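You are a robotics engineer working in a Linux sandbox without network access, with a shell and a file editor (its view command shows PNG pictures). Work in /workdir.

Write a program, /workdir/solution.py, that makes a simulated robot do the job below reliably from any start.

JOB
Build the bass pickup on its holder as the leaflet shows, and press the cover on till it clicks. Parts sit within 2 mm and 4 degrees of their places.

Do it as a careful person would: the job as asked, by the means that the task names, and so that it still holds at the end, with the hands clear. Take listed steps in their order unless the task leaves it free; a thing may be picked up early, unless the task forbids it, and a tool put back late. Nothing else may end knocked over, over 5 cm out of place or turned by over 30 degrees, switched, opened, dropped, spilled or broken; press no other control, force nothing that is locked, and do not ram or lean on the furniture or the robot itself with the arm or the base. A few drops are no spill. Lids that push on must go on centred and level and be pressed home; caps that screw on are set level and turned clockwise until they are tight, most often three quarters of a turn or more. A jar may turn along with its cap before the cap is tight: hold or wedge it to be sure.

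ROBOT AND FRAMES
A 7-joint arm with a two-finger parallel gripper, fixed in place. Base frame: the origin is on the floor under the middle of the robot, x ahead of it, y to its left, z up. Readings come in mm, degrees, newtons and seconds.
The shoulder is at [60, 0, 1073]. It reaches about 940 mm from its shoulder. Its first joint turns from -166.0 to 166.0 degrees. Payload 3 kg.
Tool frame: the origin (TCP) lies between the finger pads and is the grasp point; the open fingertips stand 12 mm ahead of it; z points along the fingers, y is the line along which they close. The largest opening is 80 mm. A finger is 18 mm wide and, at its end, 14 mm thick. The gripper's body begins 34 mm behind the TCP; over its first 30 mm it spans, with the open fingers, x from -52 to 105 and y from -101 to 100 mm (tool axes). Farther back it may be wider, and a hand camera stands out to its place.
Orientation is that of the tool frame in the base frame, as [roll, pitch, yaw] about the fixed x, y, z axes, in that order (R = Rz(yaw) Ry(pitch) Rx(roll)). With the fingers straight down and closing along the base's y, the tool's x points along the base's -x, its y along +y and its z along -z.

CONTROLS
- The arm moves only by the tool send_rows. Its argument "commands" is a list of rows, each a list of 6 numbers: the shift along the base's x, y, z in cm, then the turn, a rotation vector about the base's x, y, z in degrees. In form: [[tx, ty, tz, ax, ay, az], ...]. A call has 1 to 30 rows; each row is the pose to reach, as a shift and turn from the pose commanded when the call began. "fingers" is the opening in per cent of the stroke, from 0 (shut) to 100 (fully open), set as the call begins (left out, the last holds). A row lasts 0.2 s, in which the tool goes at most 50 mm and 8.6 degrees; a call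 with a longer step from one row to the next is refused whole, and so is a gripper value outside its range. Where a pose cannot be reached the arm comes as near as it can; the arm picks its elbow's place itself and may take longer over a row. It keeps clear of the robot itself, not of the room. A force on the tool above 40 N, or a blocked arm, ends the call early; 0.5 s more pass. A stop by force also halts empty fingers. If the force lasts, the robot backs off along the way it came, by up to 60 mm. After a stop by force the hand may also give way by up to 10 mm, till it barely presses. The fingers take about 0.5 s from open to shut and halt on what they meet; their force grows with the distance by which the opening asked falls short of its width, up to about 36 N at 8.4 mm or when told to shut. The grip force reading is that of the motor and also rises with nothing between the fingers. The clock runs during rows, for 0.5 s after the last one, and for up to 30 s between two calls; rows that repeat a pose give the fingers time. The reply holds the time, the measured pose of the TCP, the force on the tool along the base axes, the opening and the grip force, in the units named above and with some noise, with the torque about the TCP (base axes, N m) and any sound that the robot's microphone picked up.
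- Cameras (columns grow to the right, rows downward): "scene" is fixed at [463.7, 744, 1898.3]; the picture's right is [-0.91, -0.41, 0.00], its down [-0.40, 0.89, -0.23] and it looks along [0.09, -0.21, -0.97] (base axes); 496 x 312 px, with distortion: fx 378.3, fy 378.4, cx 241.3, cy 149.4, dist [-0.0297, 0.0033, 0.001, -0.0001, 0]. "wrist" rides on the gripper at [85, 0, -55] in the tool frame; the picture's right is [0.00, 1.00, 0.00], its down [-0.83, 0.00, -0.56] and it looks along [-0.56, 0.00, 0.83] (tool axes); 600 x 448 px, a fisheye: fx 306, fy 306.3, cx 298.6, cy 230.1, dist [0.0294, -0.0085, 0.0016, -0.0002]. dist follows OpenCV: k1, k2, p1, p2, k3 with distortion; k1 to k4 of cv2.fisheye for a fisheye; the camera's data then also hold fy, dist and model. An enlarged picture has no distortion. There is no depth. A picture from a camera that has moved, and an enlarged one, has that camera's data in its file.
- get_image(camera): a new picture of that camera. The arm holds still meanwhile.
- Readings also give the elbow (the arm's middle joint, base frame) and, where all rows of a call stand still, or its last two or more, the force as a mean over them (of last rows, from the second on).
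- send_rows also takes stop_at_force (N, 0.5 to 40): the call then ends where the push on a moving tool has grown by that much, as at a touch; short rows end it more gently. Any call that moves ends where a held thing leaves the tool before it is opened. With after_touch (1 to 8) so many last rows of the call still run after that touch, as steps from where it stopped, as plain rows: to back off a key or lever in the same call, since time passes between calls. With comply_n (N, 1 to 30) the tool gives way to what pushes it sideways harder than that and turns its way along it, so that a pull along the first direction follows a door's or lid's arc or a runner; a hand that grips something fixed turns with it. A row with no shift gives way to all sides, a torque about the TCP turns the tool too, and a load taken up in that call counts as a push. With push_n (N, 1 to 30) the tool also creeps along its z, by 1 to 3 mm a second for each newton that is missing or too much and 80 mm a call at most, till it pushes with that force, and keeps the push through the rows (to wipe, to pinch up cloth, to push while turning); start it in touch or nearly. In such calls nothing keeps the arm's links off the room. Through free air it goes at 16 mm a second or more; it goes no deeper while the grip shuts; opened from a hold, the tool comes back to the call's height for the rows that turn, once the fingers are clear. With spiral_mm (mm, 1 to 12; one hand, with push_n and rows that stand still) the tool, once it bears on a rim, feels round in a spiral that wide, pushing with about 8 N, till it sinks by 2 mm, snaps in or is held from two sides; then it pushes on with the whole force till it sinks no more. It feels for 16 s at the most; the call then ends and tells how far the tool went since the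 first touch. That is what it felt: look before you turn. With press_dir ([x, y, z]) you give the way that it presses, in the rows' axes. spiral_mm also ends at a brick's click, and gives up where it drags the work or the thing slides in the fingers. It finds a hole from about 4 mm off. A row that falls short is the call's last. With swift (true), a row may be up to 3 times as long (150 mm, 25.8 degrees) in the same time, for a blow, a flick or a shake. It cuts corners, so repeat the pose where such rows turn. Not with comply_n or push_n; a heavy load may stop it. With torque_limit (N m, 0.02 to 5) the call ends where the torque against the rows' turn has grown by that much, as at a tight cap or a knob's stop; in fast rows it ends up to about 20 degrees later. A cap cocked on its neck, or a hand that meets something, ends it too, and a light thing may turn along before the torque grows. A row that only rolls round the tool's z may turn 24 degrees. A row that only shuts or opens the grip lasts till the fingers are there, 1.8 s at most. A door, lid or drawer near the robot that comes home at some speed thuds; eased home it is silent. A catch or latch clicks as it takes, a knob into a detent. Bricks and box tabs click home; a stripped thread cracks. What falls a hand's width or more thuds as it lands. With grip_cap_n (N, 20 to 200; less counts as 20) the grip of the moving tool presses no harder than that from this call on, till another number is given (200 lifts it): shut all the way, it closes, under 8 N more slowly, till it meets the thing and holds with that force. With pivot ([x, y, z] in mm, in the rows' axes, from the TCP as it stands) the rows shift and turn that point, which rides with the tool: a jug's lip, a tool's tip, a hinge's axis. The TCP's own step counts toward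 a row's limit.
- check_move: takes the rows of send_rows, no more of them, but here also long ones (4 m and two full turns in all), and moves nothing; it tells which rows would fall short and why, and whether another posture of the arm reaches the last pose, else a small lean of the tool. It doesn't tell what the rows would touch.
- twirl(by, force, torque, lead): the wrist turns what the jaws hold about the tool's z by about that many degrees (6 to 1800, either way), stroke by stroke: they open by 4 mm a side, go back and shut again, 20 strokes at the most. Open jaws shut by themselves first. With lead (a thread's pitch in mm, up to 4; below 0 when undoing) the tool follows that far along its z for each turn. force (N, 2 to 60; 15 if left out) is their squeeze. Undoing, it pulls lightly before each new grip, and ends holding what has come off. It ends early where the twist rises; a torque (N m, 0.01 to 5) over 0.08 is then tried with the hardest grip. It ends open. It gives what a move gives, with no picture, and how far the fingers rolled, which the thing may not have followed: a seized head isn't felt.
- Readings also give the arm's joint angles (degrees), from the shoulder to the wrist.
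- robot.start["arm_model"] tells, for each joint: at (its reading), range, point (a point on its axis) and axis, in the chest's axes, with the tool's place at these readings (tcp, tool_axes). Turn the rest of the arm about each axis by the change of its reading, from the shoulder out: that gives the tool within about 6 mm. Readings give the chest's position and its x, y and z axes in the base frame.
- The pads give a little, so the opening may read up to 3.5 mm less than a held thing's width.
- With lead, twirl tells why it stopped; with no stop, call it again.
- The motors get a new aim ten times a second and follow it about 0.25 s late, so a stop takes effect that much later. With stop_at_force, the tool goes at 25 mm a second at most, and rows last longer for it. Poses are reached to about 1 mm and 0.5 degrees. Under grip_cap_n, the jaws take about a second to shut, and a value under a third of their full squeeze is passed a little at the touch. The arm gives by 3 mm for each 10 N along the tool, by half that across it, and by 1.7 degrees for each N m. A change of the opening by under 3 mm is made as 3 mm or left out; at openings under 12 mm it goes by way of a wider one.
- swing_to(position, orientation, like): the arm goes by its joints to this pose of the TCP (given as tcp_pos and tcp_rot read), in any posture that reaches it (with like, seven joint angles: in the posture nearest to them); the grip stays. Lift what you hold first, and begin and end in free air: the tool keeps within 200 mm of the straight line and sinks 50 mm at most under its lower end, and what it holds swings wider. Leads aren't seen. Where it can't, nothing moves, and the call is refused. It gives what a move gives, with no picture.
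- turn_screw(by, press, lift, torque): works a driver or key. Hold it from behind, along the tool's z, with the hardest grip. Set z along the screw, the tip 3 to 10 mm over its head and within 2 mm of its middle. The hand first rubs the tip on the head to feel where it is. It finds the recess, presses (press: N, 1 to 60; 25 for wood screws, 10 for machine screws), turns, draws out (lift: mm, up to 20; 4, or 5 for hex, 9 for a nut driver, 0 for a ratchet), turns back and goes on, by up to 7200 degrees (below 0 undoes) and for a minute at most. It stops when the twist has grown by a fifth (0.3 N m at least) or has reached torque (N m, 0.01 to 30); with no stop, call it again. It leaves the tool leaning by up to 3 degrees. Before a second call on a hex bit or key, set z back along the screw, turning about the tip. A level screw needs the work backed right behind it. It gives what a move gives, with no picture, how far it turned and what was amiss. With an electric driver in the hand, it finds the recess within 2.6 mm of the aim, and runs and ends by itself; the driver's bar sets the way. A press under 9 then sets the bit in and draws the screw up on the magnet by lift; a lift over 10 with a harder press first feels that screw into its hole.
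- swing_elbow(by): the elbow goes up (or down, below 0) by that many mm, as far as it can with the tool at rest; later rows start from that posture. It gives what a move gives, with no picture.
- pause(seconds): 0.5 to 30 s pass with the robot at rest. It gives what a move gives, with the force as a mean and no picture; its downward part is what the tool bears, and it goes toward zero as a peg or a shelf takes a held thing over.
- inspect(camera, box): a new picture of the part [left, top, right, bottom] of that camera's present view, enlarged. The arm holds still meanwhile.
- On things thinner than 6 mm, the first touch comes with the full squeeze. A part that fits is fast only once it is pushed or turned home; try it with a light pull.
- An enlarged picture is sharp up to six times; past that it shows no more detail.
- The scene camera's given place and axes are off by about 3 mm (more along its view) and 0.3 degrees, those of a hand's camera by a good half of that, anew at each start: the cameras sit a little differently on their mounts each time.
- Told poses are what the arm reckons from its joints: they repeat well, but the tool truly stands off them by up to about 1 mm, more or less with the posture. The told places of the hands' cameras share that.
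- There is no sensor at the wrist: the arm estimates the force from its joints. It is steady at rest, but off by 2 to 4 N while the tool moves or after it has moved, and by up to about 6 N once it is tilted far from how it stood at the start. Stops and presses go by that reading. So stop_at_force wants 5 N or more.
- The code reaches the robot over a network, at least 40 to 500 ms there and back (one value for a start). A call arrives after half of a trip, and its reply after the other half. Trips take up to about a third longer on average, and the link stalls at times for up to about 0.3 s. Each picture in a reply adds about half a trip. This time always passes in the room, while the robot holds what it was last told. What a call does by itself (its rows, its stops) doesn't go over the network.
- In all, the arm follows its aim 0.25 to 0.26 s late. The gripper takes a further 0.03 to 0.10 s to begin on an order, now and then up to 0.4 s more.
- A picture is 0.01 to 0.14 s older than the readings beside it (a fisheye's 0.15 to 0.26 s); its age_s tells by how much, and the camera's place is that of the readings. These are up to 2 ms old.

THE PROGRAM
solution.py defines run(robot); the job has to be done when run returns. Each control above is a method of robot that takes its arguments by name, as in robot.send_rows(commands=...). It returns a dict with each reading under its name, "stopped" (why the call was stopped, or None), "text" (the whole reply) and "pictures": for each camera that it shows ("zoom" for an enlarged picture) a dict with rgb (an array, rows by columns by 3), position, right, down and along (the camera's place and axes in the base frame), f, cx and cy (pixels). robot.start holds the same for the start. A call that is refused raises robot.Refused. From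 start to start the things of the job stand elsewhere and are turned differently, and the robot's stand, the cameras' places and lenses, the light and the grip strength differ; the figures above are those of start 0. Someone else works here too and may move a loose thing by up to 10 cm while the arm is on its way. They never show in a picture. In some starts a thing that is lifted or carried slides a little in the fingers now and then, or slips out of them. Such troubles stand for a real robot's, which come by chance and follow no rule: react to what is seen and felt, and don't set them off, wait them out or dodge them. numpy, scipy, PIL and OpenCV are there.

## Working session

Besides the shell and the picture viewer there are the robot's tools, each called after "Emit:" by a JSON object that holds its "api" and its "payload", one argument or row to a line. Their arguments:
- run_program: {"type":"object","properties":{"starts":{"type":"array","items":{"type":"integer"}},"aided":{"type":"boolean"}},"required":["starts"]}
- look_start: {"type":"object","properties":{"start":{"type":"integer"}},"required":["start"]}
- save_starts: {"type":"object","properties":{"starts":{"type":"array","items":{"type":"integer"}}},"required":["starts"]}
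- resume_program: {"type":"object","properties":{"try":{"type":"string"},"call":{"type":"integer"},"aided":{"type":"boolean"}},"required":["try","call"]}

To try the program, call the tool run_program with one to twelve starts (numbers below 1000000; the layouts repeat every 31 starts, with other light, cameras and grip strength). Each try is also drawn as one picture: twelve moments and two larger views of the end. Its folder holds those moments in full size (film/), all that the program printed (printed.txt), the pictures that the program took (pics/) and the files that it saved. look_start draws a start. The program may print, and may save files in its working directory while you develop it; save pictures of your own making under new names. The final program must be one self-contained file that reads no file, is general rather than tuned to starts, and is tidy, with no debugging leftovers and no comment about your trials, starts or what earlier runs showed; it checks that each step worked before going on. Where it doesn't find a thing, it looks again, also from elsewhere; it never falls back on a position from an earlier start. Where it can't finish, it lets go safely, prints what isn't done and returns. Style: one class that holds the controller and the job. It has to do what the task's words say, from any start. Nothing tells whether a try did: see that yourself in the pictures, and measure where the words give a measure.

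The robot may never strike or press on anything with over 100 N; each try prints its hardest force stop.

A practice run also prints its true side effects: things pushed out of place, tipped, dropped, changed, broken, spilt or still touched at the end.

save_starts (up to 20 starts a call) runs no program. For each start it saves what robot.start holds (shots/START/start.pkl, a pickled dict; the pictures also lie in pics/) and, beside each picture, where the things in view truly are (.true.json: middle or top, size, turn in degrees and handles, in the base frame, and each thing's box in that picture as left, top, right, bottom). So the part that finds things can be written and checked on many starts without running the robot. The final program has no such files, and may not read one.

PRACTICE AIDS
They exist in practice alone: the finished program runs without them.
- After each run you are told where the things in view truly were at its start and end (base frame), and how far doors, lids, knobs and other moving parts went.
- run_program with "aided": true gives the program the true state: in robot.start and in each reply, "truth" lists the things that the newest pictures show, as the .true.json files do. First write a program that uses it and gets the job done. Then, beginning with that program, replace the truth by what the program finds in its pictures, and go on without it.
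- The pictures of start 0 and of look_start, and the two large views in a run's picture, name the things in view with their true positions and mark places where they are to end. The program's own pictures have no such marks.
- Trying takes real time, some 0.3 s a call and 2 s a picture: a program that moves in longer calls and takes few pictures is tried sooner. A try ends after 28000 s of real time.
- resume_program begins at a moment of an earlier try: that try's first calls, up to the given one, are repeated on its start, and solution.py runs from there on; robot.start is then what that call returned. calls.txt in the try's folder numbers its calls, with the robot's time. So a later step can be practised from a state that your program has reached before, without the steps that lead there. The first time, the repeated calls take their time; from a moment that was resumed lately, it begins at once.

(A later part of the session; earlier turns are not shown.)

```bash
cd /workdir; cat src/c_vision.py
```

```text
# ---------------------------------------------------------------- vision

def make_view(rgb, T, f, centre, covers=()):
    """A pinhole picture; covers are things that hid parts of it."""
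    opponent = np.float32([[0.33, 1.1, 0.55], [0.34, -1.1, 0.55], [0.33, 0, -1.1]])
    image = cv2.GaussianBlur(np.float32(rgb) @ opponent, (0, 0), 0.7)
    return Record(rgb=rgb, image=image, T=T, f=f, centre=np.array(centre), covers=list(covers))


def camera_pose(picture):
    axes = np.transpose([picture["right"], picture["down"], picture["along"]])
    return pose(picture["position"], Rotation.from_matrix(axes).as_rotvec(degrees=True))


def project(view, points):
    local = (points - view.T[:3, 3]) @ view.T[:3, :3]
    return local[..., :2] / np.maximum(local[..., 2:], 1) * view.f + view.centre


def sample(image, pixels):
    return cv2.remap(image, np.float32(pixels), None, cv2.INTER_LINEAR, borderMode=cv2.BORDER_REPLICATE)


def inside(view, pixels, margin):
    return ((pixels > margin) & (pixels < np.array(view.rgb.shape[1::-1]) - 1 - margin)).all(-1)


def hidden(points, eye, form, shrink):
    """Which points the shape's blocks hide from the eye, all in the shape's frame."""
    rays = (eye - points + 1e-9)[:, None]
    mid = (form.middles - points[:, None]) / rays
    half = np.maximum(form.halves - shrink, 0) / abs(rays)
    enter, leave = (mid - half).max(2), (mid + half).min(2)
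    return ((enter < leave) & (leave > 0) & (enter < 1)).any(1)


def unhidden(view, points, covers=()):
    seen = inside(view, project(view, points), 4)
    for thing in [*view.covers, *covers]:
        back = inv(thing.T)
        seen[seen] = ~hidden(apply(back, points[seen]), apply(back, view.T[:3, 3]), thing.shape, -0.5)
    return seen


def edges_facing(form, T, eye):
    """Places and directions of the edge points that the shape at T shows to the eye."""
    eye, edges = apply(inv(T), eye), [form.edges]
    for x, y, bottom, top, radius in form.rods:
        front = unit((eye - (x, y, 0)) * (1, 1, 0))
        for side in np.outer(SIDES, np.cross(UP, front) * radius):
            edges.append(line(side + (x, y, bottom), side + (x, y, top), front, front, 1.2))
    places, along, normal, other = np.hsplit(np.vstack(edges), 4)
    rays = unit(eye - places)
    facing = np.sort([(normal * rays).sum(1), (other * rays).sum(1)], 0)
    blunt = abs((normal * other).sum(1) - 0.8) < 0.15
    shown = np.where(blunt, facing[0] * facing[1] < 0, facing[1] > 0.08)
    shown &= (abs((along * rays).sum(1)) < 0.97) & ~hidden(places + rays * 0.3, eye, form, 0.35)
    return apply(T, places[shown]), along[shown] @ T[:3, :3].T


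def outline(form, T, view, covers=()):
    places, along = edges_facing(form, T, view.T[:3, 3])
    seen = unhidden(view, places, covers)
    return places[seen], along[seen]


def edges_near(view, places, along, reach):
    """For each edge point: the direction across it, offsets of picture edges, their strength, px/mm."""
    pixels = project(view, places)
    tangent = unit(project(view, places + along * 0.1) - pixels)
    across = unit(np.cross(along, places - view.T[:3, 3]))
    normal = tangent[:, ::-1] * (1, -1)
    scale = ((project(view, places + across * 0.1) - pixels) * normal).sum(1) * 10
    normal, scale = normal * np.sign(scale)[:, None], abs(scale)
    span = max(reach * np.median(scale), 2)
    step = max(0.5, span / 12)
    steps = np.arange(-np.ceil(span / step) - 2, np.ceil(span / step) + 3) * step
    taps = np.arange(-2, 3) * np.clip(np.median(scale) * 0.3, 0.7, 2)
    probes = pixels[:, None] + normal[:, None] * steps[:, None]
    profile = np.mean([sample(view.image, probes + tangent[:, None] * tap) for tap in taps], 0)
    slope = norm(profile[:, 2:] - profile[:, :-2], axis=2) / (2 * step)
    before, peak, after = slope[:, :-2], slope[:, 1:-1], slope[:, 2:]
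    shift = np.clip(0.5 * (before - after) / np.minimum(before - 2 * peak + after, -1e-6), -0.5, 0.5)
    strength = np.where((peak >= before) & (peak > after), peak ** 2 / (peak ** 2 + 9), 0)
    return across, (steps[2:-2] + step * shift) / scale[:, None], strength, scale


def fit(form, T, views, reaches, spread, covers=(), expected=None, frame=np.eye(4)):
    """Fits the shape's edges to the views. Returns the pose and the share of edges that agree.

    reaches: how far from the edges each round searches; spread: how far the pose may
    lie from the expected one, as shifts and turns along the frame's axes.
    """
    expected = T if expected is None else expected
    axes = np.kron(np.eye(2), frame[:3, :3]) / spread
    stiffness = axes @ axes.T
    for reach in reaches:
        found = []
        for view in views:
            places, along = outline(form, T, view, covers)
            if len(places) > 5:
                across, offsets, strength, scale = edges_near(view, places, along, reach)
                levers = np.c_[across, np.radians(np.cross(places - T[:3, 3], across))]
                found.append((levers, offsets, strength, scale))
        if not found:
            return T, 0.0
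        step, pull = np.zeros(6), stiffness @ step_between(T, expected)
        for softness in (0.6, 0.45, 0.3, 0.25):
            matrix, vector, agreement = stiffness, pull, []
            for levers, offsets, strength, scale in found:
                width = np.maximum(reach * softness, 0.6 / scale)
                weights = strength / (1 + ((offsets - (levers @ step)[:, None]) / width[:, None]) ** 2) ** 2
                best = np.arange(len(weights)), weights.argmax(1)
                agreement.append(weights[best])
                weighted = levers.T * (0.1 * weights[best] / width ** 2)
                matrix, vector = matrix + weighted @ levers, vector + weighted @ offsets[best]
            step = np.linalg.solve(matrix, vector)
        T = nudged(T, step)
    return T, float(np.concatenate(agreement).mean())


def bird_view(views, frame, half_x, half_y, grain):
    """Joins views from one place, the widest first, into one that looks straight down on frame."""
    xs, ys = np.arange(-half_x, half_x, grain), np.arange(half_y, -half_y, -grain)
    ground = apply(frame, np.dstack([*np.meshgrid(xs, ys), np.zeros((len(ys), len(xs)))]))
    picture = None
    for view in views:
        pixels = project(view, ground)
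        tile = sample(np.float32(view.rgb), pixels)
        border = np.minimum(pixels, np.array(view.rgb.shape[1::-1]) - 1 - pixels).min(2)
        if picture is None:
            picture = tile
        elif (border > 0).any():
            gain = np.median(((picture[..., 2] + 1) / (tile[..., 2] + 1))[border > 0])
            blend = np.float32(np.clip(border / 12, 0, 1))[..., None]
            picture += blend * (tile * gain - picture)
    eye = apply(inv(frame), views[0].T[:3, 3])
    centre = (eye[0] + half_x) / grain, (half_y - eye[1]) / grain
    return make_view(picture, frame @ pose(eye, (180, 0, 0)), eye[2] / grain, centre, views[0].covers)


def edge_field(view, blur):
    """Edge density, whatever the contrast, as cosine and sine of twice the edges' angle."""
    dx, dy = (cv2.Sobel(view.image, -1, *order, scale=1 / 8) for order in ((1, 0), (0, 1)))
    xx, yy, xy = (dx * dx).sum(2), (dy * dy).sum(2), (dx * dy).sum(2)
    level = cv2.GaussianBlur(xx + yy, (0, 0), 2) + 6
    field = np.dstack([yy - xx, -2 * xy]) / level[..., None]
    return cv2.GaussianBlur(field, (0, 0), blur) * blur / 2


def propose(form, stance, view, grain, turns, count):
    """Where in a bird view the shape, posed as stance over the bench, matches best."""
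    height = view.T[2, 3] - BENCH
    stride = grain * view.f / height
    field = edge_field(view, 0.8 * stride)
    rows, columns = (np.array(field.shape[:2]) / stride).astype(int)
    places, along = edges_facing(form, stance, UP * 1e4)
    places, along = (a[::max(1, len(a) // 80)] for a in (places, along))
    pad = int(norm(places[:, :2], axis=1).max() / grain) + 2
    grid = np.dstack(np.meshgrid(np.arange(-pad, columns + pad), np.arange(-pad, rows + pad))) * stride
    levels, bins = np.round(places[:, 2] / 2) * 2, np.radians(np.arange(16) * 22.5)
    layers = {}
    for z in set(levels):
        pixels = view.centre + (grid - view.centre) * height / (height - z)
        layer = cv2.remap(field, np.float32(pixels), None, cv2.INTER_LINEAR)
        layers[z] = [np.clip(layer @ np.float32([np.cos(a), np.sin(a)]), -0.2, 0.6) for a in bins]
    best, best_turn = np.full((rows, columns), -1e3, np.float32), np.zeros((rows, columns))
    for turn in turns:
        to_picture = view.T[:3, :2].T @ pose(turn=UP * turn)[:3, :3]
        shifts = np.round(places[:, :2] @ to_picture[:, :2].T / grain).astype(int) + pad
        kinds = np.round(heading(to_picture @ along.T) / 11.25).astype(int) % 16
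        score = np.zeros_like(best)
        for (u, v), kind, z in zip(shifts, kinds, levels):
            score += layers[z][kind][v:v + rows, u:u + columns]
        best_turn[score > best] = turn
        best = np.maximum(best, score)
    found = []
    for _ in range(count):
        v, u = np.unravel_index(best.argmax(), best.shape)
        place = apply(view.T, np.r_[(np.array([u, v]) * stride - view.centre) / view.f, 1] * height)
        found.append((pose(place, UP * best_turn[v, u]) @ stance, best[v, u] / len(places)))
        cv2.circle(best, (int(u), int(v)), max(4, pad // 4), -1e3, -1)
    return found


def match(form, poses, view, blur):
    """How well the edges of a flat shape match the view at each of many poses."""
    field, scores = edge_field(view, blur), []
    for some in np.array_split(np.float32(poses), len(poses) // 2000 + 1):
        turned = some[:, :3, :3].transpose(0, 2, 1)
        places = form.edges[:, :3] @ turned + some[:, None, :3, 3]
        pixels = project(view, places)
        x, y = unit(project(view, places + form.edges[:, 3:6] @ turned) - pixels).transpose(2, 0, 1)
        c, s = sample(field, pixels).transpose(2, 0, 1)
        agreement = np.clip(c * (x * x - y * y) + s * 2 * x * y, -0.2, 0.6)
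        scores.append((agreement * inside(view, pixels, 2)).mean(1))
    return np.concatenate(scores)


def tones(view):
    """Maps from 0 to 1 of how much greyer and how much darker than the bench each pixel is."""
    colour = np.log(cv2.GaussianBlur(np.float32(view.rgb), (0, 0), 1.2) + 8)
    bright = colour[::4, ::4][colour[::4, ::4].mean(2) > np.median(colour[::4, ::4].mean(2))]
    colour -= np.median(bright, 0)
    grey = np.clip((colour[..., 2] - colour[..., 0]) / 0.14, 0, 1)
    return grey, np.clip((-colour.mean(2) - 0.4) / 0.3, 0, 1)


def contrast(form, T, view, tone):
    """How much more of the tone lies just within the shape's outline than round it."""
    places, along = edges_facing(form, T, T[:3, 3] + UP * 1e4)
    out = unit(np.cross(UP, along))
    out *= np.sign(((places - middle(form, T)) * out).sum(1))[:, None]
    within, around = sample(tone, project(view, np.array([places - 2.5 * out, places + 6 * out])))
    return within.mean() - around.mean()
```

```bash
cd /workdir; cat src/d_arm.py src/e_parts.py
```

```text
# ---------------------------------------------------------------- room and arm

def thing(form, T, **more):
    return Record(shape=form, T=T, **more)


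def distance(points, body):
    """Signed distance of each point from the body's blocks."""
    beyond = abs(apply(inv(body.T), points)[..., None, :] - body.shape.middles) - body.shape.halves
    return (norm(np.maximum(beyond, 0), axis=-1) + np.minimum(beyond.max(-1), 0)).min(-1)


def gap(body, others, enough=12.0):
    """The least distance of the body from the others, told up to enough."""
    least = enough
    for other in others:
        if norm(body.T[:3, 3] - other.T[:3, 3]) > norm(body.shape.size) + norm(other.shape.size) + enough:
            continue
        for a, b in ((body, other), (other, body)):
            points = apply(a.T, a.shape.edges[:, :3])
            near = (abs(apply(inv(b.T), points)) < b.shape.size + enough).all(1)
            if near.any():
                least = min(least, distance(points[near], b).min())
    return least


def lowest(body):
    return apply(body.T, body.shape.edges[:, :3])[:, 2].min()


def arm_model(start):
    """Joint axes, and balls (link, centre, radius) that enclose the arm, at the model's own posture."""
    told, chest = start["arm_model"], np.array(start["chest position"])
    points, axes = chest + told["point"], unit(np.array(told["axis"]))
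    tool = pose(chest + told["tcp"])
    tool[:3, :3] = Rotation.from_matrix(np.transpose(told["tool_axes"])).as_matrix()
    shoulder, elbow, wrist, flange = points[[1, 3, 4, 6]]
    out = unit(flange - wrist - axes[6] * ((flange - wrist) @ axes[6]))
    balls = [(2, shoulder + axes[2] * d, 58) for d in (130, 175, 220)]
    balls += [(2, elbow + axes[3] * d, 55) for d in (-58, -20, 20, 58)]
    balls += [(2, (elbow + shoulder + axes[2] * 240) / 2 - axes[3] * 30, 55),
              (3, (elbow + wrist - axes[4] * 310) / 2 + axes[3] * 30, 55)]
    balls += [(4, wrist - axes[4] * back + axes[5] * aside, radius) for back, aside, radius in (
        (300, 0, 57), (260, 0, 56), (220, 10, 53), (185, 45, 43), (150, 70, 35), (115, 78, 35),
        (80, 82, 37), (45, 82, 42), (0, 80, 50), (0, 35, 52), (0, -5, 52))]
    balls += [(5, wrist + out * ahead + axes[6] * down, 47)
              for ahead, down in ((44, 0), (88, -35), (88, 5), (88, 45))]
    balls += [(6, apply(tool, np.array([0, y, -128])), 46) for y in (-40, 0, 40)]
    links, centres, radii = map(np.array, zip(*balls))
    return Record(at=np.array(told["at"]), limits=np.array(told["range"]), points=points, axes=axes,
                  tool=tool, links=links, centres=np.c_[centres, np.ones(len(balls))], radii=radii)


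def link_frames(arm, postures):
    """For each posture, how each of the seven links has moved from the model's posture."""
    T, frames = np.eye(4), []
    for angles, point, axis in zip((np.atleast_2d(postures) - arm.at).T, arm.points, arm.axes):
        joint = np.tile(np.eye(4), (len(angles), 1, 1))
        joint[:, :3, :3] = Rotation.from_rotvec(np.outer(angles, axis), degrees=True).as_matrix()
        joint[:, :3, 3] = point - joint[:, :3, :3] @ point
        T = T @ joint
        frames.append(T)
    return np.stack(frames, 1)


def tool_poses(arm, postures):
    return link_frames(arm, postures)[:, 6] @ arm.tool


def arm_gap(arm, postures, bodies, enough=50):
    """For each posture, the arm's least distance from the bench and the bodies, told up to enough."""
    centres = np.einsum("nkij,kj->nki", link_frames(arm, postures)[:, arm.links, :3], arm.centres)
    distances = centres[..., 2] - BENCH
    for body in bodies:
        near = norm(centres - body.T[:3, 3], axis=2) < norm(body.shape.size) + arm.radii + enough
        distances[near] = np.minimum(distances[near], distance(centres[near], body))
    return np.minimum((distances - arm.radii).min(1), enough)


def follow(arm, postures, goals, keep_swivel=False):
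    """The postures in which the arm comes from the given ones to the tool poses, and which hold."""
    postures, goals = np.array(postures, float), np.asarray(goals)
    for _ in range(20):
        frames = link_frames(arm, postures)
        tools = frames[:, 6] @ arm.tool
        turns = Rotation.from_matrix(goals[:, :3, :3] @ tools[:, :3, :3].transpose(0, 2, 1)).as_rotvec()
        errors = np.c_[(goals - tools)[:, :3, 3] / 300, turns]
        if abs(errors).max() < 1e-4:
            break
        axes = np.einsum("nkij,kj->nki", frames[..., :3, :3], arm.axes)
        points = np.einsum("nkij,kj->nki", frames[..., :3, :3], arm.points) + frames[..., :3, 3]
        effects = np.concatenate([np.cross(axes, tools[:, None, :3, 3] - points) / 300, axes], 2)
        effects[:, 2] *= not keep_swivel
        damping = np.eye(6) * (1e-4 + 0.05 * (errors ** 2).sum(1))[:, None, None]
        pulls = np.linalg.solve(effects.transpose(0, 2, 1) @ effects + damping, errors[..., None])
        steps = (effects @ pulls)[..., 0]
        postures += np.degrees(steps / np.maximum(1, 2 * abs(steps).max(1, keepdims=True)))
        postures[:, 3] = np.maximum(postures[:, 3], 30)
    if keep_swivel:
        centre = arm.limits[6].mean()
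        postures[:, 6] = (postures[:, 6] - centre + 180) % 360 - 180 + centre
    free = (postures > arm.limits[:, 0] + LIMIT_MARGIN) & (postures < arm.limits[:, 1] - LIMIT_MARGIN)
    return postures, free.all(1) & (norm(errors, axis=1) < 1e-3) & (postures[:, 3] > STRAIGHTEST_ELBOW)


def postures_for(arm, goals, swivel):
    """Elbow-up postures for the tool poses with the third joint at swivel, and which of them hold."""
    postures = np.add([0, 30, 0, 85, 0, 70, 0], np.outer(swivel, [-0.45, 0, 1, 0, -0.3, 0, 0]))
    postures[:, 0] += heading((goals[:, :3, 3] - arm.points[0]).T)
    postures[:, 6] = heading((goals[:, :3, :1] * tool_poses(arm, postures)[:, :3, :2]).sum(1).T)
    return follow(arm, postures, goals, keep_swivel=True)


STRAIGHTEST_ELBOW = 40
LIMIT_MARGIN = np.array([6, 6, 6, 6, 8, 6, 14])
SWIVELS = np.array([0, -20, 20, -40, 40, -55, 55, -68, 68, -78, 78, -87, 87])
DOWN = pose(turn=(180, 0, 0))


# ---------------------------------------------------------------- parts: finding, gripping, seating

def grip(width, offsets, tip, top, frame=np.eye(4), firm=True):
    """A way to hold a part: the pads close along frame's y, and overlap it from tip to top.

    A grip that is not firm serves only to bring the part to a better place.
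    """
    return Record(width=width, offsets=offsets, tip=tip, top=top, frame=frame, firm=firm)


def spins(step, flip=False):
    turns = [pose(turn=UP * angle) for angle in range(0, 360, step)]
    return turns + [pose(UP * flip, AHEAD * 180) @ T for T in turns if flip]


QUARTER = pose(turn=UP * 90)
MAGNET_ON_EDGE = pose((0, 3, 6.25), AHEAD * 90)
POLE_LYING = pose((-9.5, 0, 4.76), LEFT * 90)

# base: what the part is set on; seats: its places there; entry: how far over its seat it first
# touches; drop: how far over its seat it is let go; alike: turns that leave it the same; pitch: the
# tool's best pitch; lean: how aslant it may be set down;
# searches: stance, grain, turn step and count of matches; least: the match that a search needs.
KINDS = {
    PLATE.name: Record(
        base=HOLDER, seats=[(0, 0, 22)], entry=8, drop=0, alike=spins(180), pitch=10, lean=3,
        grips=[grip(16.9, (-21.8, 21.8), 2.6, 6.1)]
        + [grip(3, (0,), 7, 15, pose(AHEAD * 39) @ turn, firm=False) for turn in spins(45)],
        searches=[(pose(UP * 10), 1.5, 4, 3)], least=0.27),
    MAGNET.name: Record(
        base=PLATE, seats=[(0, 0, 2)], entry=4.5, drop=0, alike=spins(180, 6), pitch=20, lean=55,
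        grips=[grip(12.5, (0, -4, 4), 0.8, 6), grip(12.5, (-14, 14, -23, 23, -29, 29), 0.8, 6, firm=False),
               grip(64, (0, -4, 4), 0.8, 6, QUARTER, firm=False),
               grip(64, (0, -4, 4), 2, 12.5, inv(MAGNET_ON_EDGE) @ QUARTER, firm=False)],
        searches=[(pose(UP * 8), 1.2, 5, 20), (raised(MAGNET_ON_EDGE, 2), 1.2, 5, 20)], least=0.14),
    COIL.name: Record(
        base=PLATE, seats=[(0, 0, 8)], entry=8.5, drop=0, alike=spins(180, 13.8), pitch=20, lean=3,
        grips=[grip(25, (0, -12, 12, -24, 24), 0.8, 13.8)],
        searches=[(pose(), 1.2, 4, 4)], least=0.28),
    POLE.name: Record(
        base=COIL, seats=[(x, 0, 0) for x in POLE_PLACES], entry=14, drop=4, alike=spins(15, 19.05),
        pitch=28, lean=12,
        grips=[grip(9.5, (0, -3, 3, 5, -5), 10.8, 18.4), grip(9.5, (0, -6, 6), 0.8, 6, inv(POLE_LYING), firm=False)],
        searches=[(pose(), 0.7, 180, 60), (POLE_LYING, 1, 12, 150)], least=0.1),
    COVER.name: Record(
        base=COIL, seats=[(0, 0, -6)], entry=20.5, drop=0, alike=spins(180), pitch=10, lean=3,
        grips=[grip(30.8, (0, -12, 12, -24, 24), 9, 22.8)],
        searches=[(pose(), 1.2, 4, 4)], least=0.4),
}
PAD = np.array([(x, 0, z) for x in np.linspace(-8.8, 8.8, 12) for z in np.linspace(-6, 12, 12)])
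PITCHES = (-32, -27, -20, -10, 0, 10, 20, 28, 36, 43, 48, 55)


def grasp_pose(way, offset, pitch):
    """The tool's pose in the part's frame."""
    lean = DOWN @ pose(turn=LEFT * pitch)
    pad = apply(lean, PAD)
    lift = way.tip - pad[:, 2].min()
    return way.frame @ pose((offset - pad[pad[:, 2] + lift < way.top, 0].mean(), 0, lift)) @ lean


def tip_pose(pitch, side):
    """The tool's pose that rests both fingertips (side 0), or one of the open hand, on the origin."""
    return DOWN @ pose(turn=AHEAD * 3 * side) @ pose(turn=LEFT * pitch) @ pose((8.8 * (pitch > 0), -51 * side, -12))


def hand(T, opening, stroke=0):
    return [thing(fingers_shape(round(opening * 2) / 2, stroke), T), thing(PALM, T), thing(CAMERA, T)]


def room_for(bodies, others):
    """The least distance of the bodies from the others and from the bench."""
    return min(min(gap(body, others), lowest(body) - BENCH) for body in bodies)


def grounded(form, T, place=(0, 0, 0)):
    """T shifted so that the shape rests on the bench with its middle over the place."""
    return pose(UP * (BENCH - lowest(thing(form, T))) + (place - middle(form, T)) * (1, 1, 0)) @ T


def set_down_pose(form, pick):
    """How the grasp best sets the part on the bench: upright if it can, else as it lay. With a cost."""
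    options = [(100, grounded(form, squared(pick.T)))]
    for pitch in range(-40, 65, 2):
        T = DOWN @ pose(turn=LEFT * pitch) @ inv(pick.grasp)
        if lean_of(T) < KINDS[form.name].lean:
            T = grounded(form, T)
            fall = max(0, 0.5 - room_for(hand(T @ pick.grasp, pick.way.width), []))
            if (flaw := lean_of(T) + 6 * fall) < KINDS[form.name].lean:
                options.append((flaw + 0.4 * max(0, pitch - 44), raised(T, fall)))
    return min(options, key=lambda option: option[0])


def lean_of(T):
    return min(tilt(T), 180 - tilt(T))


def spun(T, along):
    """A round part's pose, turned about its axis: lying, with its y level; standing, with its x along."""
    return T @ pose(turn=UP * heading((UP if lean_of(T) > 45 else along) @ T[:3, :3]))


def slid(T, eye, rise):
    """T moved along the line of sight from the eye, so that it comes higher by rise."""
    ray = eye - T[:3, 3]
    return pose(ray * rise / ray[2]) @ T


def settled(part, others):
    """The lowest pose along the line of sight at which the part is clear of the others."""
    for height in (0, 3, 6, 9, 14, 17, 22, 24, 30, 38, 44):
        T = slid(part.T, part.eye, BENCH + height - lowest(part))
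        if gap(thing(part.shape, T), others) > -1.6:
            return T
    return part.T


def find_parts(view, wanted, known, decoys):
    """The best matches in a bird view for the wanted shapes, clear of the known things."""
    grey, dark = tones(view)
    found = []
    for form in (PLATE, COVER, COIL, MAGNET, POLE):
        count, kind, candidates = sum(one is form for one in wanted), KINDS[form.name], []
        if not count:
            continue
        parts = found + [other for other in known if other.shape.name in KINDS and form is POLE]
        tone = grey * dark if form is MAGNET else grey * (1 - dark)
        for other in parts if form is POLE else ():
            corners = project(view, apply(other.T, other.shape.edges[:, :3]))
            cv2.fillConvexPoly(tone, cv2.convexHull(np.int32(corners)), 0)
        for stance, grain, step, tries in kind.searches:
            for T, score in propose(form, stance, view, grain, range(0, 180, step), tries):
                if form is MAGNET or form is POLE:
                    score *= contrast(form, T, view, tone) + 0.2
                score *= 0.5 ** sum(norm((place - middle(form, T))[:2]) < 13 for place in decoys)
                if score > kind.least and unhidden(view, middle(form, T)[None])[0]:
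                    candidates.append(thing(form, T, score=score, eye=view.T[:3, 3]))
        for part in sorted(candidates, key=lambda part: -part.score):
            apart = [norm((middle(form, part.T) - middle(other.shape, other.T))[:2]) for other in parts]
            if count and min(apart, default=99) > 9:
                part.T = fit(form, part.T, [view], (2, 1.2), (3, 3, 0.5, 0.3, 0.3, 3))[0]
                found.append(part)
                parts.append(part)
                count -= 1
    found.sort(key=lambda part: -part.shape.size[2] * (part.shape is not PLATE))
    for k, part in enumerate(found):
        part.T = settled(part, known + found[:k])
    return found


def bare_bench(view, parts):
    """A map of where a bird view shows nothing but the bench and the given parts."""
    clutter = np.uint8(np.maximum(*tones(view)) > 0.8)
    for part in parts:
        hull = cv2.convexHull(np.int32(project(view, apply(part.T, part.shape.edges[:, :3]))))
        cv2.fillConvexPoly(clutter, hull, 0)
        cv2.polylines(clutter, [hull], True, 0, 24)
    clutter = cv2.morphologyEx(clutter, cv2.MORPH_OPEN, np.ones((7, 7)))
    return np.float32(1 - cv2.dilate(clutter, np.ones((25, 25))))


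def best_fit(form, starts, views, spread, covers=(), frame=np.eye(4)):
    """Fits the shape from each start, then tries round the best for a fit on the wrong edges."""
    def attempt(T, expected, reaches):
        T, score = fit(form, T, views, reaches, spread, covers, expected, frame)
        step = np.kron(np.eye(2), frame[:3, :3].T) @ step_between(expected, T) / spread
        return Record(T=T, score=score, merit=score - 0.004 * step @ step, expected=expected)

    best = max((attempt(T, T, (3, 2, 1.2, 0.8, 0.5)) for T in starts), key=lambda result: result.merit)
    ahead = unit((best.T - views[-1].T)[:3, 3] * (1, 1, 0))
    shifts = [pose(ahead * a + UP * b) for a, b in product(np.arange(-3, 4) * 1.3, np.arange(-2, 3) * 1.6)]
    return max((attempt(shift @ best.T, best.expected, (1.2, 0.8, 0.5)) for shift in shifts),
               key=lambda result: result.merit)


def likelier(plain, odd):
    """The plain fit, unless the odd one is clearly better."""
    return odd if odd.score > plain.score + 0.05 else plain


def squared(T):
    """T turned the least way so that one of its axes is upright."""
    axis = abs(T[2, :3]).argmax()
    turn = Rotation.align_vectors([UP], [T[:3, axis] * np.sign(T[2, axis])])[0]
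    return nudged(T, np.r_[0, 0, 0, turn.as_rotvec(degrees=True)])


def guesses(part, view):
    """The part's supposed pose, and the poses near it in which its shape matches the view."""
    form, centre = part.shape, middle(part.shape, part.T)
    bird, poses = bird_view([view], pose((*centre[:2], BENCH)), 110, 110, 0.5), [part.T]
    for stance, grain, step, _ in KINDS[form.name].searches:
        stance = raised(stance, lowest(part) - BENCH - lowest(thing(form, stance)))
        found = [T for T, _ in propose(form, stance, bird, grain, range(0, 180, step), 30)]
        poses += [T for T in found if norm((middle(form, T) - centre)[:2]) < 12 + form.size[0] / 2][:2]
    return poses


def fit_resting(part, views, covers=(), rough=False):
    """Fits a part that lies level or leans; rough also tries other stances, places and heights."""
    form, starts = part.shape, [squared(part.T)]
    if rough:
        levels = [thing(form, squared(T)) for T in guesses(part, views[-1])]
        eyes = [part.eye] + [views[-1].T[:3, 3]] * len(levels)
        heights = np.r_[BENCH:max(BENCH + 26, lowest(part) + 8):4]
        starts += [slid(one.T, eye, height - lowest(one)) for one, eye in zip(levels, eyes) for height in heights]
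    plain = best_fit(form, starts, views, (3, 3, 2.5, 0.3, 0.3, 5), covers)
    turns = [(0, 0, 0), (18, 0, 0), (-18, 0, 0), (0, 9, 0), (0, -9, 0)] @ levelled(part.T)[:3, :3].T
    leaning = [nudged(T, np.r_[0, 0, 0, turn]) for T in starts[1:8:2] + [plain.T] for turn in turns]
    return likelier(plain, best_fit(form, [part.T] + leaning, views, (3, 3, 3, 6, 6, 5), covers))


def fit_held(part, tool, view):
    """Fits a part between the pads, where it was last known to be or where it may have slid."""
    T, frame, play = tool @ part.in_hand, pose(turn=UP * (heading(tool[:3, 1]) - 90)), part.shape.size[0] / 16
    slipped = [nudged(T, np.r_[frame[:3, 0] * along - UP * down, tool[:3, 1] * turn])
               for along, down, turn in product((0, -play, play), (0, 4), (0, -7, 7))]
    return likelier(best_fit(part.shape, [T], [view], (0.7, 0.5, 0.7, 0.4, 0.6, 0.4), frame=frame),
                    best_fit(part.shape, slipped, [view], (0.5 + play, 0.5, 3, 0.6, 4, 0.6), frame=frame))
```

```bash
cd /workdir; sed -n 1,345p src/f_job.py
```

```text
# ---------------------------------------------------------------- the job

ORDER = [PLATE, MAGNET, COIL, POLE, POLE, POLE, POLE, COVER]
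HOVER = 55
SEEN = 0.33
PATIENCE = 14
VIEWPOINTS = [(0, 0), (-110, 0), (110, 0), (0, 90), (0, -90)]
PULLS = np.array([pose(turn=UP * angle)[:3, 0] * -length
                  for angle in (0, -16, 16, -32, 32) for length in (25, 50, 80, 120)])


class PickupBuilder:
    """Drives the arm and builds the pickup.

    InterruptedError stands for a mishap that another try can mend, RuntimeError for one that ends the job.
    """

    def __init__(self, robot):
        self.robot, self.arm = robot, arm_model(robot.start)
        self.held = self.bare = self.mishap = None
        self.clicked = False
        self.note(robot.start)
        self.aim = self.tool
        self.lens = robot.start["pictures"]["wrist"]
        self.camera = inv(self.tool) @ camera_pose(self.lens)
        self.fixtures, self.built, self.loose, self.decoys = [], [], [], []
        self.viewpoints = cycle(VIEWPOINTS)

    # -------------------------------------------------------- moving

    def note(self, reply, aim=None, touching=False):
        """Takes in the readings after a call, and checks that the arm arrived and still holds its part."""
        self.tool = pose(reply["tcp_pos"], Rotation.from_euler("xyz", reply["tcp_rot"], True).as_rotvec(True))
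        self.joints, self.opening, self.reply = np.array(reply["joint angles"]), reply["grip_width"], reply
        if aim is not None:
            self.aim = self.tool if reply["stopped"] else aim
        if self.held and self.opening < max(0.5, self.held.pick.way.width - 4.5):
            self.held = None
            raise InterruptedError("the part slipped out of the fingers")
        if aim is not None and reply["stopped"] and not touching:
            raise InterruptedError(f"the arm was stopped: {reply['stopped']}")

    def send(self, steps, opening=None, **options):
        """Runs rows, given in mm and degrees from the present aim."""
        steps = np.array(steps, float)
        if opening is not None:
            options["fingers"] = float(np.clip(opening / 0.8, 0, 100))
        try:
            reply = self.robot.send_rows(commands=(steps / (10, 10, 10, 1, 1, 1)).tolist(), **options)
        except self.robot.Refused as refusal:
            raise InterruptedError(f"a move was refused: {refusal}") from refusal
        self.note(reply, nudged(self.aim, steps[-1]), "stop_at_force" in options)

    def move(self, goal, pace=16, rest=0, **options):
        step = step_between(self.aim, goal)
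        count = int(np.clip(np.ceil(max(norm(step[:3]) / pace, norm(step[3:]) / 6)), 1, 30 - rest))
        self.send(np.outer(np.minimum(np.arange(1, count + rest + 1) / count, 1), step), **options)

    def feel(self, goal, force=7, pace=2):
        """Moves slowly till the tool meets something. Returns how far over the goal it ended."""
        self.move(goal, pace, stop_at_force=force)
        return self.tool[2, 3] - goal[2, 3]

    def line_up(self, goal):
        """Brings the held part's ends over those of the goal pose.

        Small steps are lost to the joints' friction, so each correction starts with a lift.
        """
        ends = np.outer(SIDES, AHEAD * self.held.shape.size[0])
        self.move(goal @ inv(self.held.in_hand), rest=3)
        for _ in range(6):
            miss = apply(goal, ends) - apply(self.tool @ self.held.in_hand, ends)
            if norm(miss[:, :2], axis=1).max() < 0.3:
                break
            step = 0.6 * step_between(self.tool, goal @ inv(self.held.in_hand))
            self.send([step + (0, 0, 3, 0, 0, 0)] + [step] * 4)

    def set_fingers(self, opening):
        if abs(opening - self.opening) > 1:
            self.send(np.zeros((2, 6)), opening)

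    def swing(self, posture, T=None):
        T = tool_poses(self.arm, posture)[0] if T is None else T
        turn = Rotation.from_matrix(T[:3, :3]).as_euler("xyz", degrees=True)
        try:
            reply = self.robot.swing_to(position=T[:3, 3].tolist(), orientation=turn.tolist(), like=posture.tolist())
        except self.robot.Refused:
            if abs(posture - self.joints).max() < 20:
                self.move(T, rest=1)
            else:
                self.swing((self.joints + posture) / 2)
                self.swing(posture, T)
        else:
            self.note(reply, T)

    def things(self, but=None):
        return [other for other in self.fixtures + self.built + self.loose if other is not but]

    def arm_room(self, postures):
        return arm_gap(self.arm, postures, self.things())

    def bodies_at(self, T):
        carried = [thing(self.held.shape, T @ self.held.in_hand)] if self.held else []
        return hand(T, self.opening) + carried

    def route(self, goal):
        """Postures by which the arm swings to the goal posture without touching anything."""
        ends, others = np.array([self.joints, goal]), self.things()
        shifts = [(0, 25), (0, 60), (0, 120), (60, 120), (0, 220), (120, 220), (200, 350)]
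        between = np.repeat(np.linspace(*ends, 5), len(shifts), 0)
        lifted = [pose(unit((self.arm.points[0] - T[:3, 3]) * (1, 1, 0)) * back + UP * rise) @ T
                  for T, (back, rise) in zip(tool_poses(self.arm, between), cycle(shifts))]
        vias, reached = follow(self.arm, between, lifted, keep_swivel=True)
        nodes = np.vstack([ends, vias[reached]])
        arm_margin = min(20, self.arm_room(ends).min() - 2)
        hand_margin = min(8, *(room_for(self.bodies_at(T), others) - 1 for T in tool_poses(self.arm, ends)))

        def is_clear(a, b):
            postures = np.linspace(nodes[a], nodes[b], int(abs(nodes[a] - nodes[b]) @ (4, 4, 2, 3, 2, 2, 1) / 10) + 3)
            return self.arm_room(postures).min() > arm_margin and all(
                room_for(self.bodies_at(T), others) > hand_margin for T in tool_poses(self.arm, postures))

        queue, done = [(0, [0])], set()
        while queue:
            cost, path = heappop(queue)
            if path[-1] in done or len(path) > 1 and not is_clear(*path[-2:]):
                continue
            if path[-1] == 1:
                return nodes[path[1:]]
            done.add(path[-1])
            for k, node in enumerate(nodes):
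                left = norm(node - nodes[path[-1]]) + norm(node - goal) - norm(nodes[path[-1]] - goal)
                heappush(queue, (cost + left + 15, path + [k]))
        raise InterruptedError("there is no clear way for the arm")

    def travel(self, posture, T):
        """Swings to the tool pose, and once more if the elbow fell short where room is scarce."""
        for via in self.route(posture)[:-1]:
            self.swing(via)
        self.swing(posture, T)
        planned, actual = self.arm_room([posture, self.joints])
        if actual < min(planned - 3, 25):
            self.swing(posture, T)

    def travel_beside(self, posture, T):
        """Swings to one side of the tool pose, from where the hand does not hide what lies below."""
        goals = [T @ pose(LEFT * 28 * side) for side in (*SIDES, 0)]
        postures, reached = follow(self.arm, [posture] * 3, goals, keep_swivel=True)
        rooms = np.minimum(self.arm_room(postures), 30)
        rooms += [30 * (room_for(self.bodies_at(goal), self.things()) > 5) for goal in goals]
        best = np.where(reached, rooms - (0, 0, 12), -np.inf).argmax() if reached.any() else 2
        self.travel(postures[best], goals[best])

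    def reach(self, goals, rise):
        """For each tool pose, the best posture for coming down on it from rise above, and its cost."""
        goals, swivels = np.repeat(goals, len(SWIVELS), 0), np.tile(SWIVELS, len(goals))
        above, usable = postures_for(self.arm, raised(goals, rise), swivels)
        room = self.arm_room(above)
        usable &= room > 3
        if rise and usable.any():
            below, reached = follow(self.arm, above[usable], goals[usable])
            room[usable] = np.minimum(room[usable], self.arm_room(below)) - 1e3 * ~reached
        costs = 25 / np.clip(room, 1, 50) + 0.004 * abs(swivels) + 0.002 * abs(above - self.joints).sum(1)
        costs = np.where(usable & (room > 3), costs, np.inf).reshape(-1, len(SWIVELS))
        return above.reshape(len(costs), -1, 7)[np.arange(len(costs)), costs.argmin(1)], costs.min(1)

    def reachable(self, options, rise):
        """The options whose tool pose the arm can take, each with its posture, the cheapest first."""
        postures, costs = self.reach(np.array([option.tool for option in options]), rise) if options else ([], [])
        for option, posture, cost in zip(options, postures, costs):
            option.posture, option.cost = posture, option.cost + cost
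        return sorted((option for option in options if option.cost < np.inf), key=lambda option: option.cost)

    # -------------------------------------------------------- seeing

    def zoom(self, box):
        self.note(self.robot.pause(seconds=0.5))
        picture = self.robot.inspect(camera="wrist", box=[int(v) for v in box])["pictures"]["zoom"]
        return make_view(picture["rgb"], self.tool @ self.camera, picture["f"], (picture["cx"], picture["cy"]),
                         hand(self.tool, self.opening)[:2] + self.fixtures[2:])

    def look(self, points, margin=6):
        """An enlarged wrist picture that holds the points."""
        local = apply(inv(self.tool @ self.camera), points)
        angles = np.arctan2(norm(local[:, :2], axis=1), local[:, 2])[:, None]
        radii = self.lens["f"] * angles * (1 + self.lens["dist"][0] * angles ** 2)
        pixels = (self.lens["cx"], self.lens["cy"]) + radii * unit(local[:, :2])
        size = np.array(self.lens["rgb"].shape[1::-1])
        low, high = np.clip([pixels.min(0), pixels.max(0)], 0, size)
        half = np.clip((high - low).max() / 2 + margin, 50, 170)
        centre = np.clip((low + high) / 2, half, size - half)
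        return self.zoom([*(centre - half), *(centre + half)])

    def look_at(self, *things, margin=12):
        return self.look(np.vstack([apply(one.T, one.shape.edges[:, :3]) for one in things]), margin)

    def calibrate(self):
        """Finds how the wrist camera truly sits, from where it sees the open finger pads."""
        pads, views = pads_shape(self.opening), []
        for side in SIDES:
            views.append(self.look(apply(self.tool, np.array([[0, side * (self.opening / 2 + 4), 3]]))))
            views[-1].covers = []
        ray = unit(self.camera[:3, 3])
        starts = [self.tool @ pose(np.cross(ray, LEFT) * a + LEFT * b + ray * c)
                  for a, b, c in product((-2, 0, 2), (-2.5, 0, 2.5), (-2, 2))]
        T, score = max((fit(pads, T, views, (3, 2, 1.5, 1, 0.6), (3, 3, 3, 0.2, 0.2, 0.2), expected=self.tool)
                        for T in starts), key=lambda result: result[1])
        if score > 0.45:
            self.camera = inv(T) @ self.tool @ self.camera
        return score > 0.45

    def overlook(self, eye, headings):
        """Brings the camera to eye, or as near as it can, looking down with the fingers out of view."""
        inward = unit((self.arm.points[0] - eye) * (1, 1, 0))
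        for retreat, rise in ((0, 0), (50, 0), (100, 30), (150, 80), (220, 150)):
            tools = [pose(eye + inward * retreat + UP * rise, UP * angle) @ DOWN @ pose(turn=LEFT * 20)
                     @ pose(-self.camera[:3, 3]) for angle in headings]
            options = [Record(tool=T, cost=0) for T in tools if room_for(self.bodies_at(T), self.things()) > 10]
            for option in self.reachable(options, 0):
                return self.travel(option.posture, option.tool)
        raise InterruptedError("the camera cannot be brought over the bench")

    def find_fixtures(self):
        picture = self.robot.start["pictures"]["scene"]
        scene = make_view(picture["rgb"], camera_pose(picture), picture["f"], (picture["cx"], picture["cy"]))
        eye, along = scene.T[:3, 3], scene.T[:3, 2]
        centre = eye + along * (BENCH - eye[2]) / along[2]
        self.move(raised(self.aim, max(0, BENCH + 410 - self.aim[2, 3])), pace=40, opening=80)
        calibrated = False
        for shift in ((0, 0), (-150, 0), (0, 150), (0, -150), (150, 0)):
            self.overlook(centre + (*shift, 490), range(0, 360, 15))
            calibrated = calibrated or self.calibrate()
            view = self.zoom((110, 0, 490, 330))
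            bird = bird_view([view], pose((*view.T[:2, 3], BENCH)), 450, 450, 1.4)
            found = [propose(form, pose(), bird, 2.5, range(0, 360, 3), 1)[0] for form in (HOLDER, BOARD)]
            holder, board = (thing(form, fit(form, T, [view], (6, 4, 3, 2), (8, 8, 0.5, 0.1, 0.1, 3))[0])
                             for form, (T, _) in zip((HOLDER, BOARD), found))
            shifts = np.array([pose((x, y, 0)) @ LEAN for x in range(-168, 169, 8) for y in range(100, 240, 5)])
            poses = np.concatenate([holder.T @ pose(turn=UP * (side + turn)) @ shifts
                                    for side in (0, 180) for turn in range(-10, 11, 2)])
            scores = match(LEAFLET, poses, view, 3) + match(LEAFLET, poses, scene, 2)
            if calibrated and found[0][1] > 0.38 and found[1][1] > 0.3 and scores.max() > 0.45:
                T = fit(LEAFLET, poses[scores.argmax()], [view], (8, 6, 4, 3), (8, 8, 0.5, 0.1, 0.1, 2))[0]
                self.fixtures = [holder, board, thing(LEAFLET, T)]
                self.decoys = [apply(holder.T, LEFT * side * 47) for side in SIDES]
                return
        raise RuntimeError("the holder, the parts board and the leaflet were not all found")

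    def work_area(self):
        """A frame on the bench amid the parts, with its x along the bench, away from the parts board."""
        holder, board = self.fixtures[0].T, self.fixtures[1].T
        turn = heading(holder[:3, 0]) + 180 * (apply(inv(holder), board[:3, 3])[0] > 0)
        return pose((*holder[:2, 3], BENCH), UP * turn) @ pose(AHEAD * 30)

    def survey(self):
        """Finds the loose parts and the bare bench anew, from the next viewpoint."""
        area = self.work_area()
        headings = [heading(area[:3, 0]) + side * 90 + k for side in SIDES for k in (-15, 0, 15)]
        self.set_fingers(80)
        self.overlook(apply(area, np.r_[next(self.viewpoints), 450]), headings)
        views = [self.look(apply(area, np.array([(x + s * half, t * 150, 0) for s in SIDES for t in SIDES])), 0)
                 for x, half in ((0, 330), (-190, 120), (0, 120), (190, 120))]
        bird = bird_view(views, area, 330, 180, 0.5)
        for fixture in self.fixtures[bool(self.built):2]:
            fixture.T = fit(fixture.shape, fixture.T, [bird], (4, 2, 1.2), (4, 4, 0.3, 0.1, 0.1, 2))[0]
        decoys = self.decoys + [part.T[:3, 3] for part in self.built]
        self.loose = find_parts(bird, ORDER[len(self.built):], self.fixtures + self.built, decoys)
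        self.bare = Record(view=bird, mask=bare_bench(bird, self.loose))

    def is_bare(self, body):
        """Whether the last survey saw plain bench under the body."""
        points = apply(body.T, body.shape.edges[:, :3]) * (1, 1, 0) + UP * BENCH
        pixels = project(self.bare.view, points[None])
        return inside(self.bare.view, pixels, 30).all() and sample(self.bare.mask, pixels).min() > 0.5

    def locate(self, part, views, rough=False):
        """Fits a resting part to the views, and checks that it is there."""
        result = fit_resting(part, views, self.built, rough)
        if result.score < SEEN:
            self.decoys.append(middle(part.shape, part.T))
            raise InterruptedError(f"the {part.shape.name} is not where it was")
        part.T, part.eye = result.T, views[-1].T[:3, 3]

    def sight(self, base, seat, earlier=()):
        """Looks at the held part and its seat, and fits both the part and its base. Returns the view."""
        part = self.held
        view = self.look_at(self.bodies_at(self.tool)[-1], thing(part.shape, base.T @ seat), margin=25)
        held = fit_held(part, self.tool, view)
        if held.score > SEEN:
            part.in_hand = inv(self.tool) @ held.T
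        view.covers.append(self.bodies_at(self.tool)[-1])
        above = self.built[self.built_index(base) + 1:]
        below = best_fit(base.shape, [base.T], [*earlier, view], (1.5, 1.5, 1, 0.3, 0.3, 1), above)
        if below.score > SEEN:
            base.T = below.T
        return view

    def built_index(self, base):
        return next((k for k, part in enumerate(self.built) if part is base), -1)

    # -------------------------------------------------------- planning

    def base_of(self, part):
        return next(other for other in self.fixtures + self.built if other.shape is KINDS[part.shape.name].base)

    def seats(self, part):
        """The free places for the part, both ways round."""
        places = [self.base_of(part).T @ pose(seat) for seat in KINDS[part.shape.name].seats]
        taken = [other.T for other in self.built if other.shape is part.shape]
        return [T @ turn for T in places for turn in spins(180)
                if all(norm((T - other)[:2, 3]) > 9 for other in taken)]

    def picks(self, part, others, firm):
        """The grasps that the hand and the arm can take, the best first."""
        kind, options = KINDS[part.shape.name], []
        lying = spun(part.T, self.fixtures[0].T[:3, 0]) if part.shape is POLE else part.T
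        for turn, way in product(kind.alike, kind.grips):
            T = lying @ turn
            frame = T @ way.frame
            if tilt(frame) > 45 or firm > way.firm or part.shape is POLE and abs(frame[2, 1]) > 0.15:
                continue
            for offset, pitch in product(way.offsets, PITCHES):
                grasp = grasp_pose(way, offset, pitch)
                cost = 0.03 * (abs(offset) + abs(pitch - kind.pitch)) + 0.02 * tilt(frame)
                options.append(Record(T=T, grasp=grasp, way=way, tool=T @ grasp, cost=cost, opening=None))
        options = self.reachable(options, HOVER - 15)
        queue = [(pick.cost, k) for k, pick in enumerate(options)]
        while queue:
            pick = options[(k := heappop(queue)[1])]
            if pick.opening:
                yield pick
                continue
            for stroke in (10, 5):
                room = room_for(hand(raised(pick.tool, 2.5), pick.way.width + stroke, stroke), others)
                if room > (2 if stroke == 10 else 0.5):
                    pick.opening = pick.way.width + stroke
                    pick.cost += 3 / min(room, 3) - stroke / 10
                    heappush(queue, (pick.cost, k))
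                    break

    def placings(self, part, pick, targets, rise):
        """The targets (pose, cost) at which the grasp can let go of the part, the best first."""
        others = self.things(but=part)
        places = self.reachable([Record(T=T, tool=T @ pick.grasp, cost=cost) for T, cost in targets], rise)
        for place in places:
```

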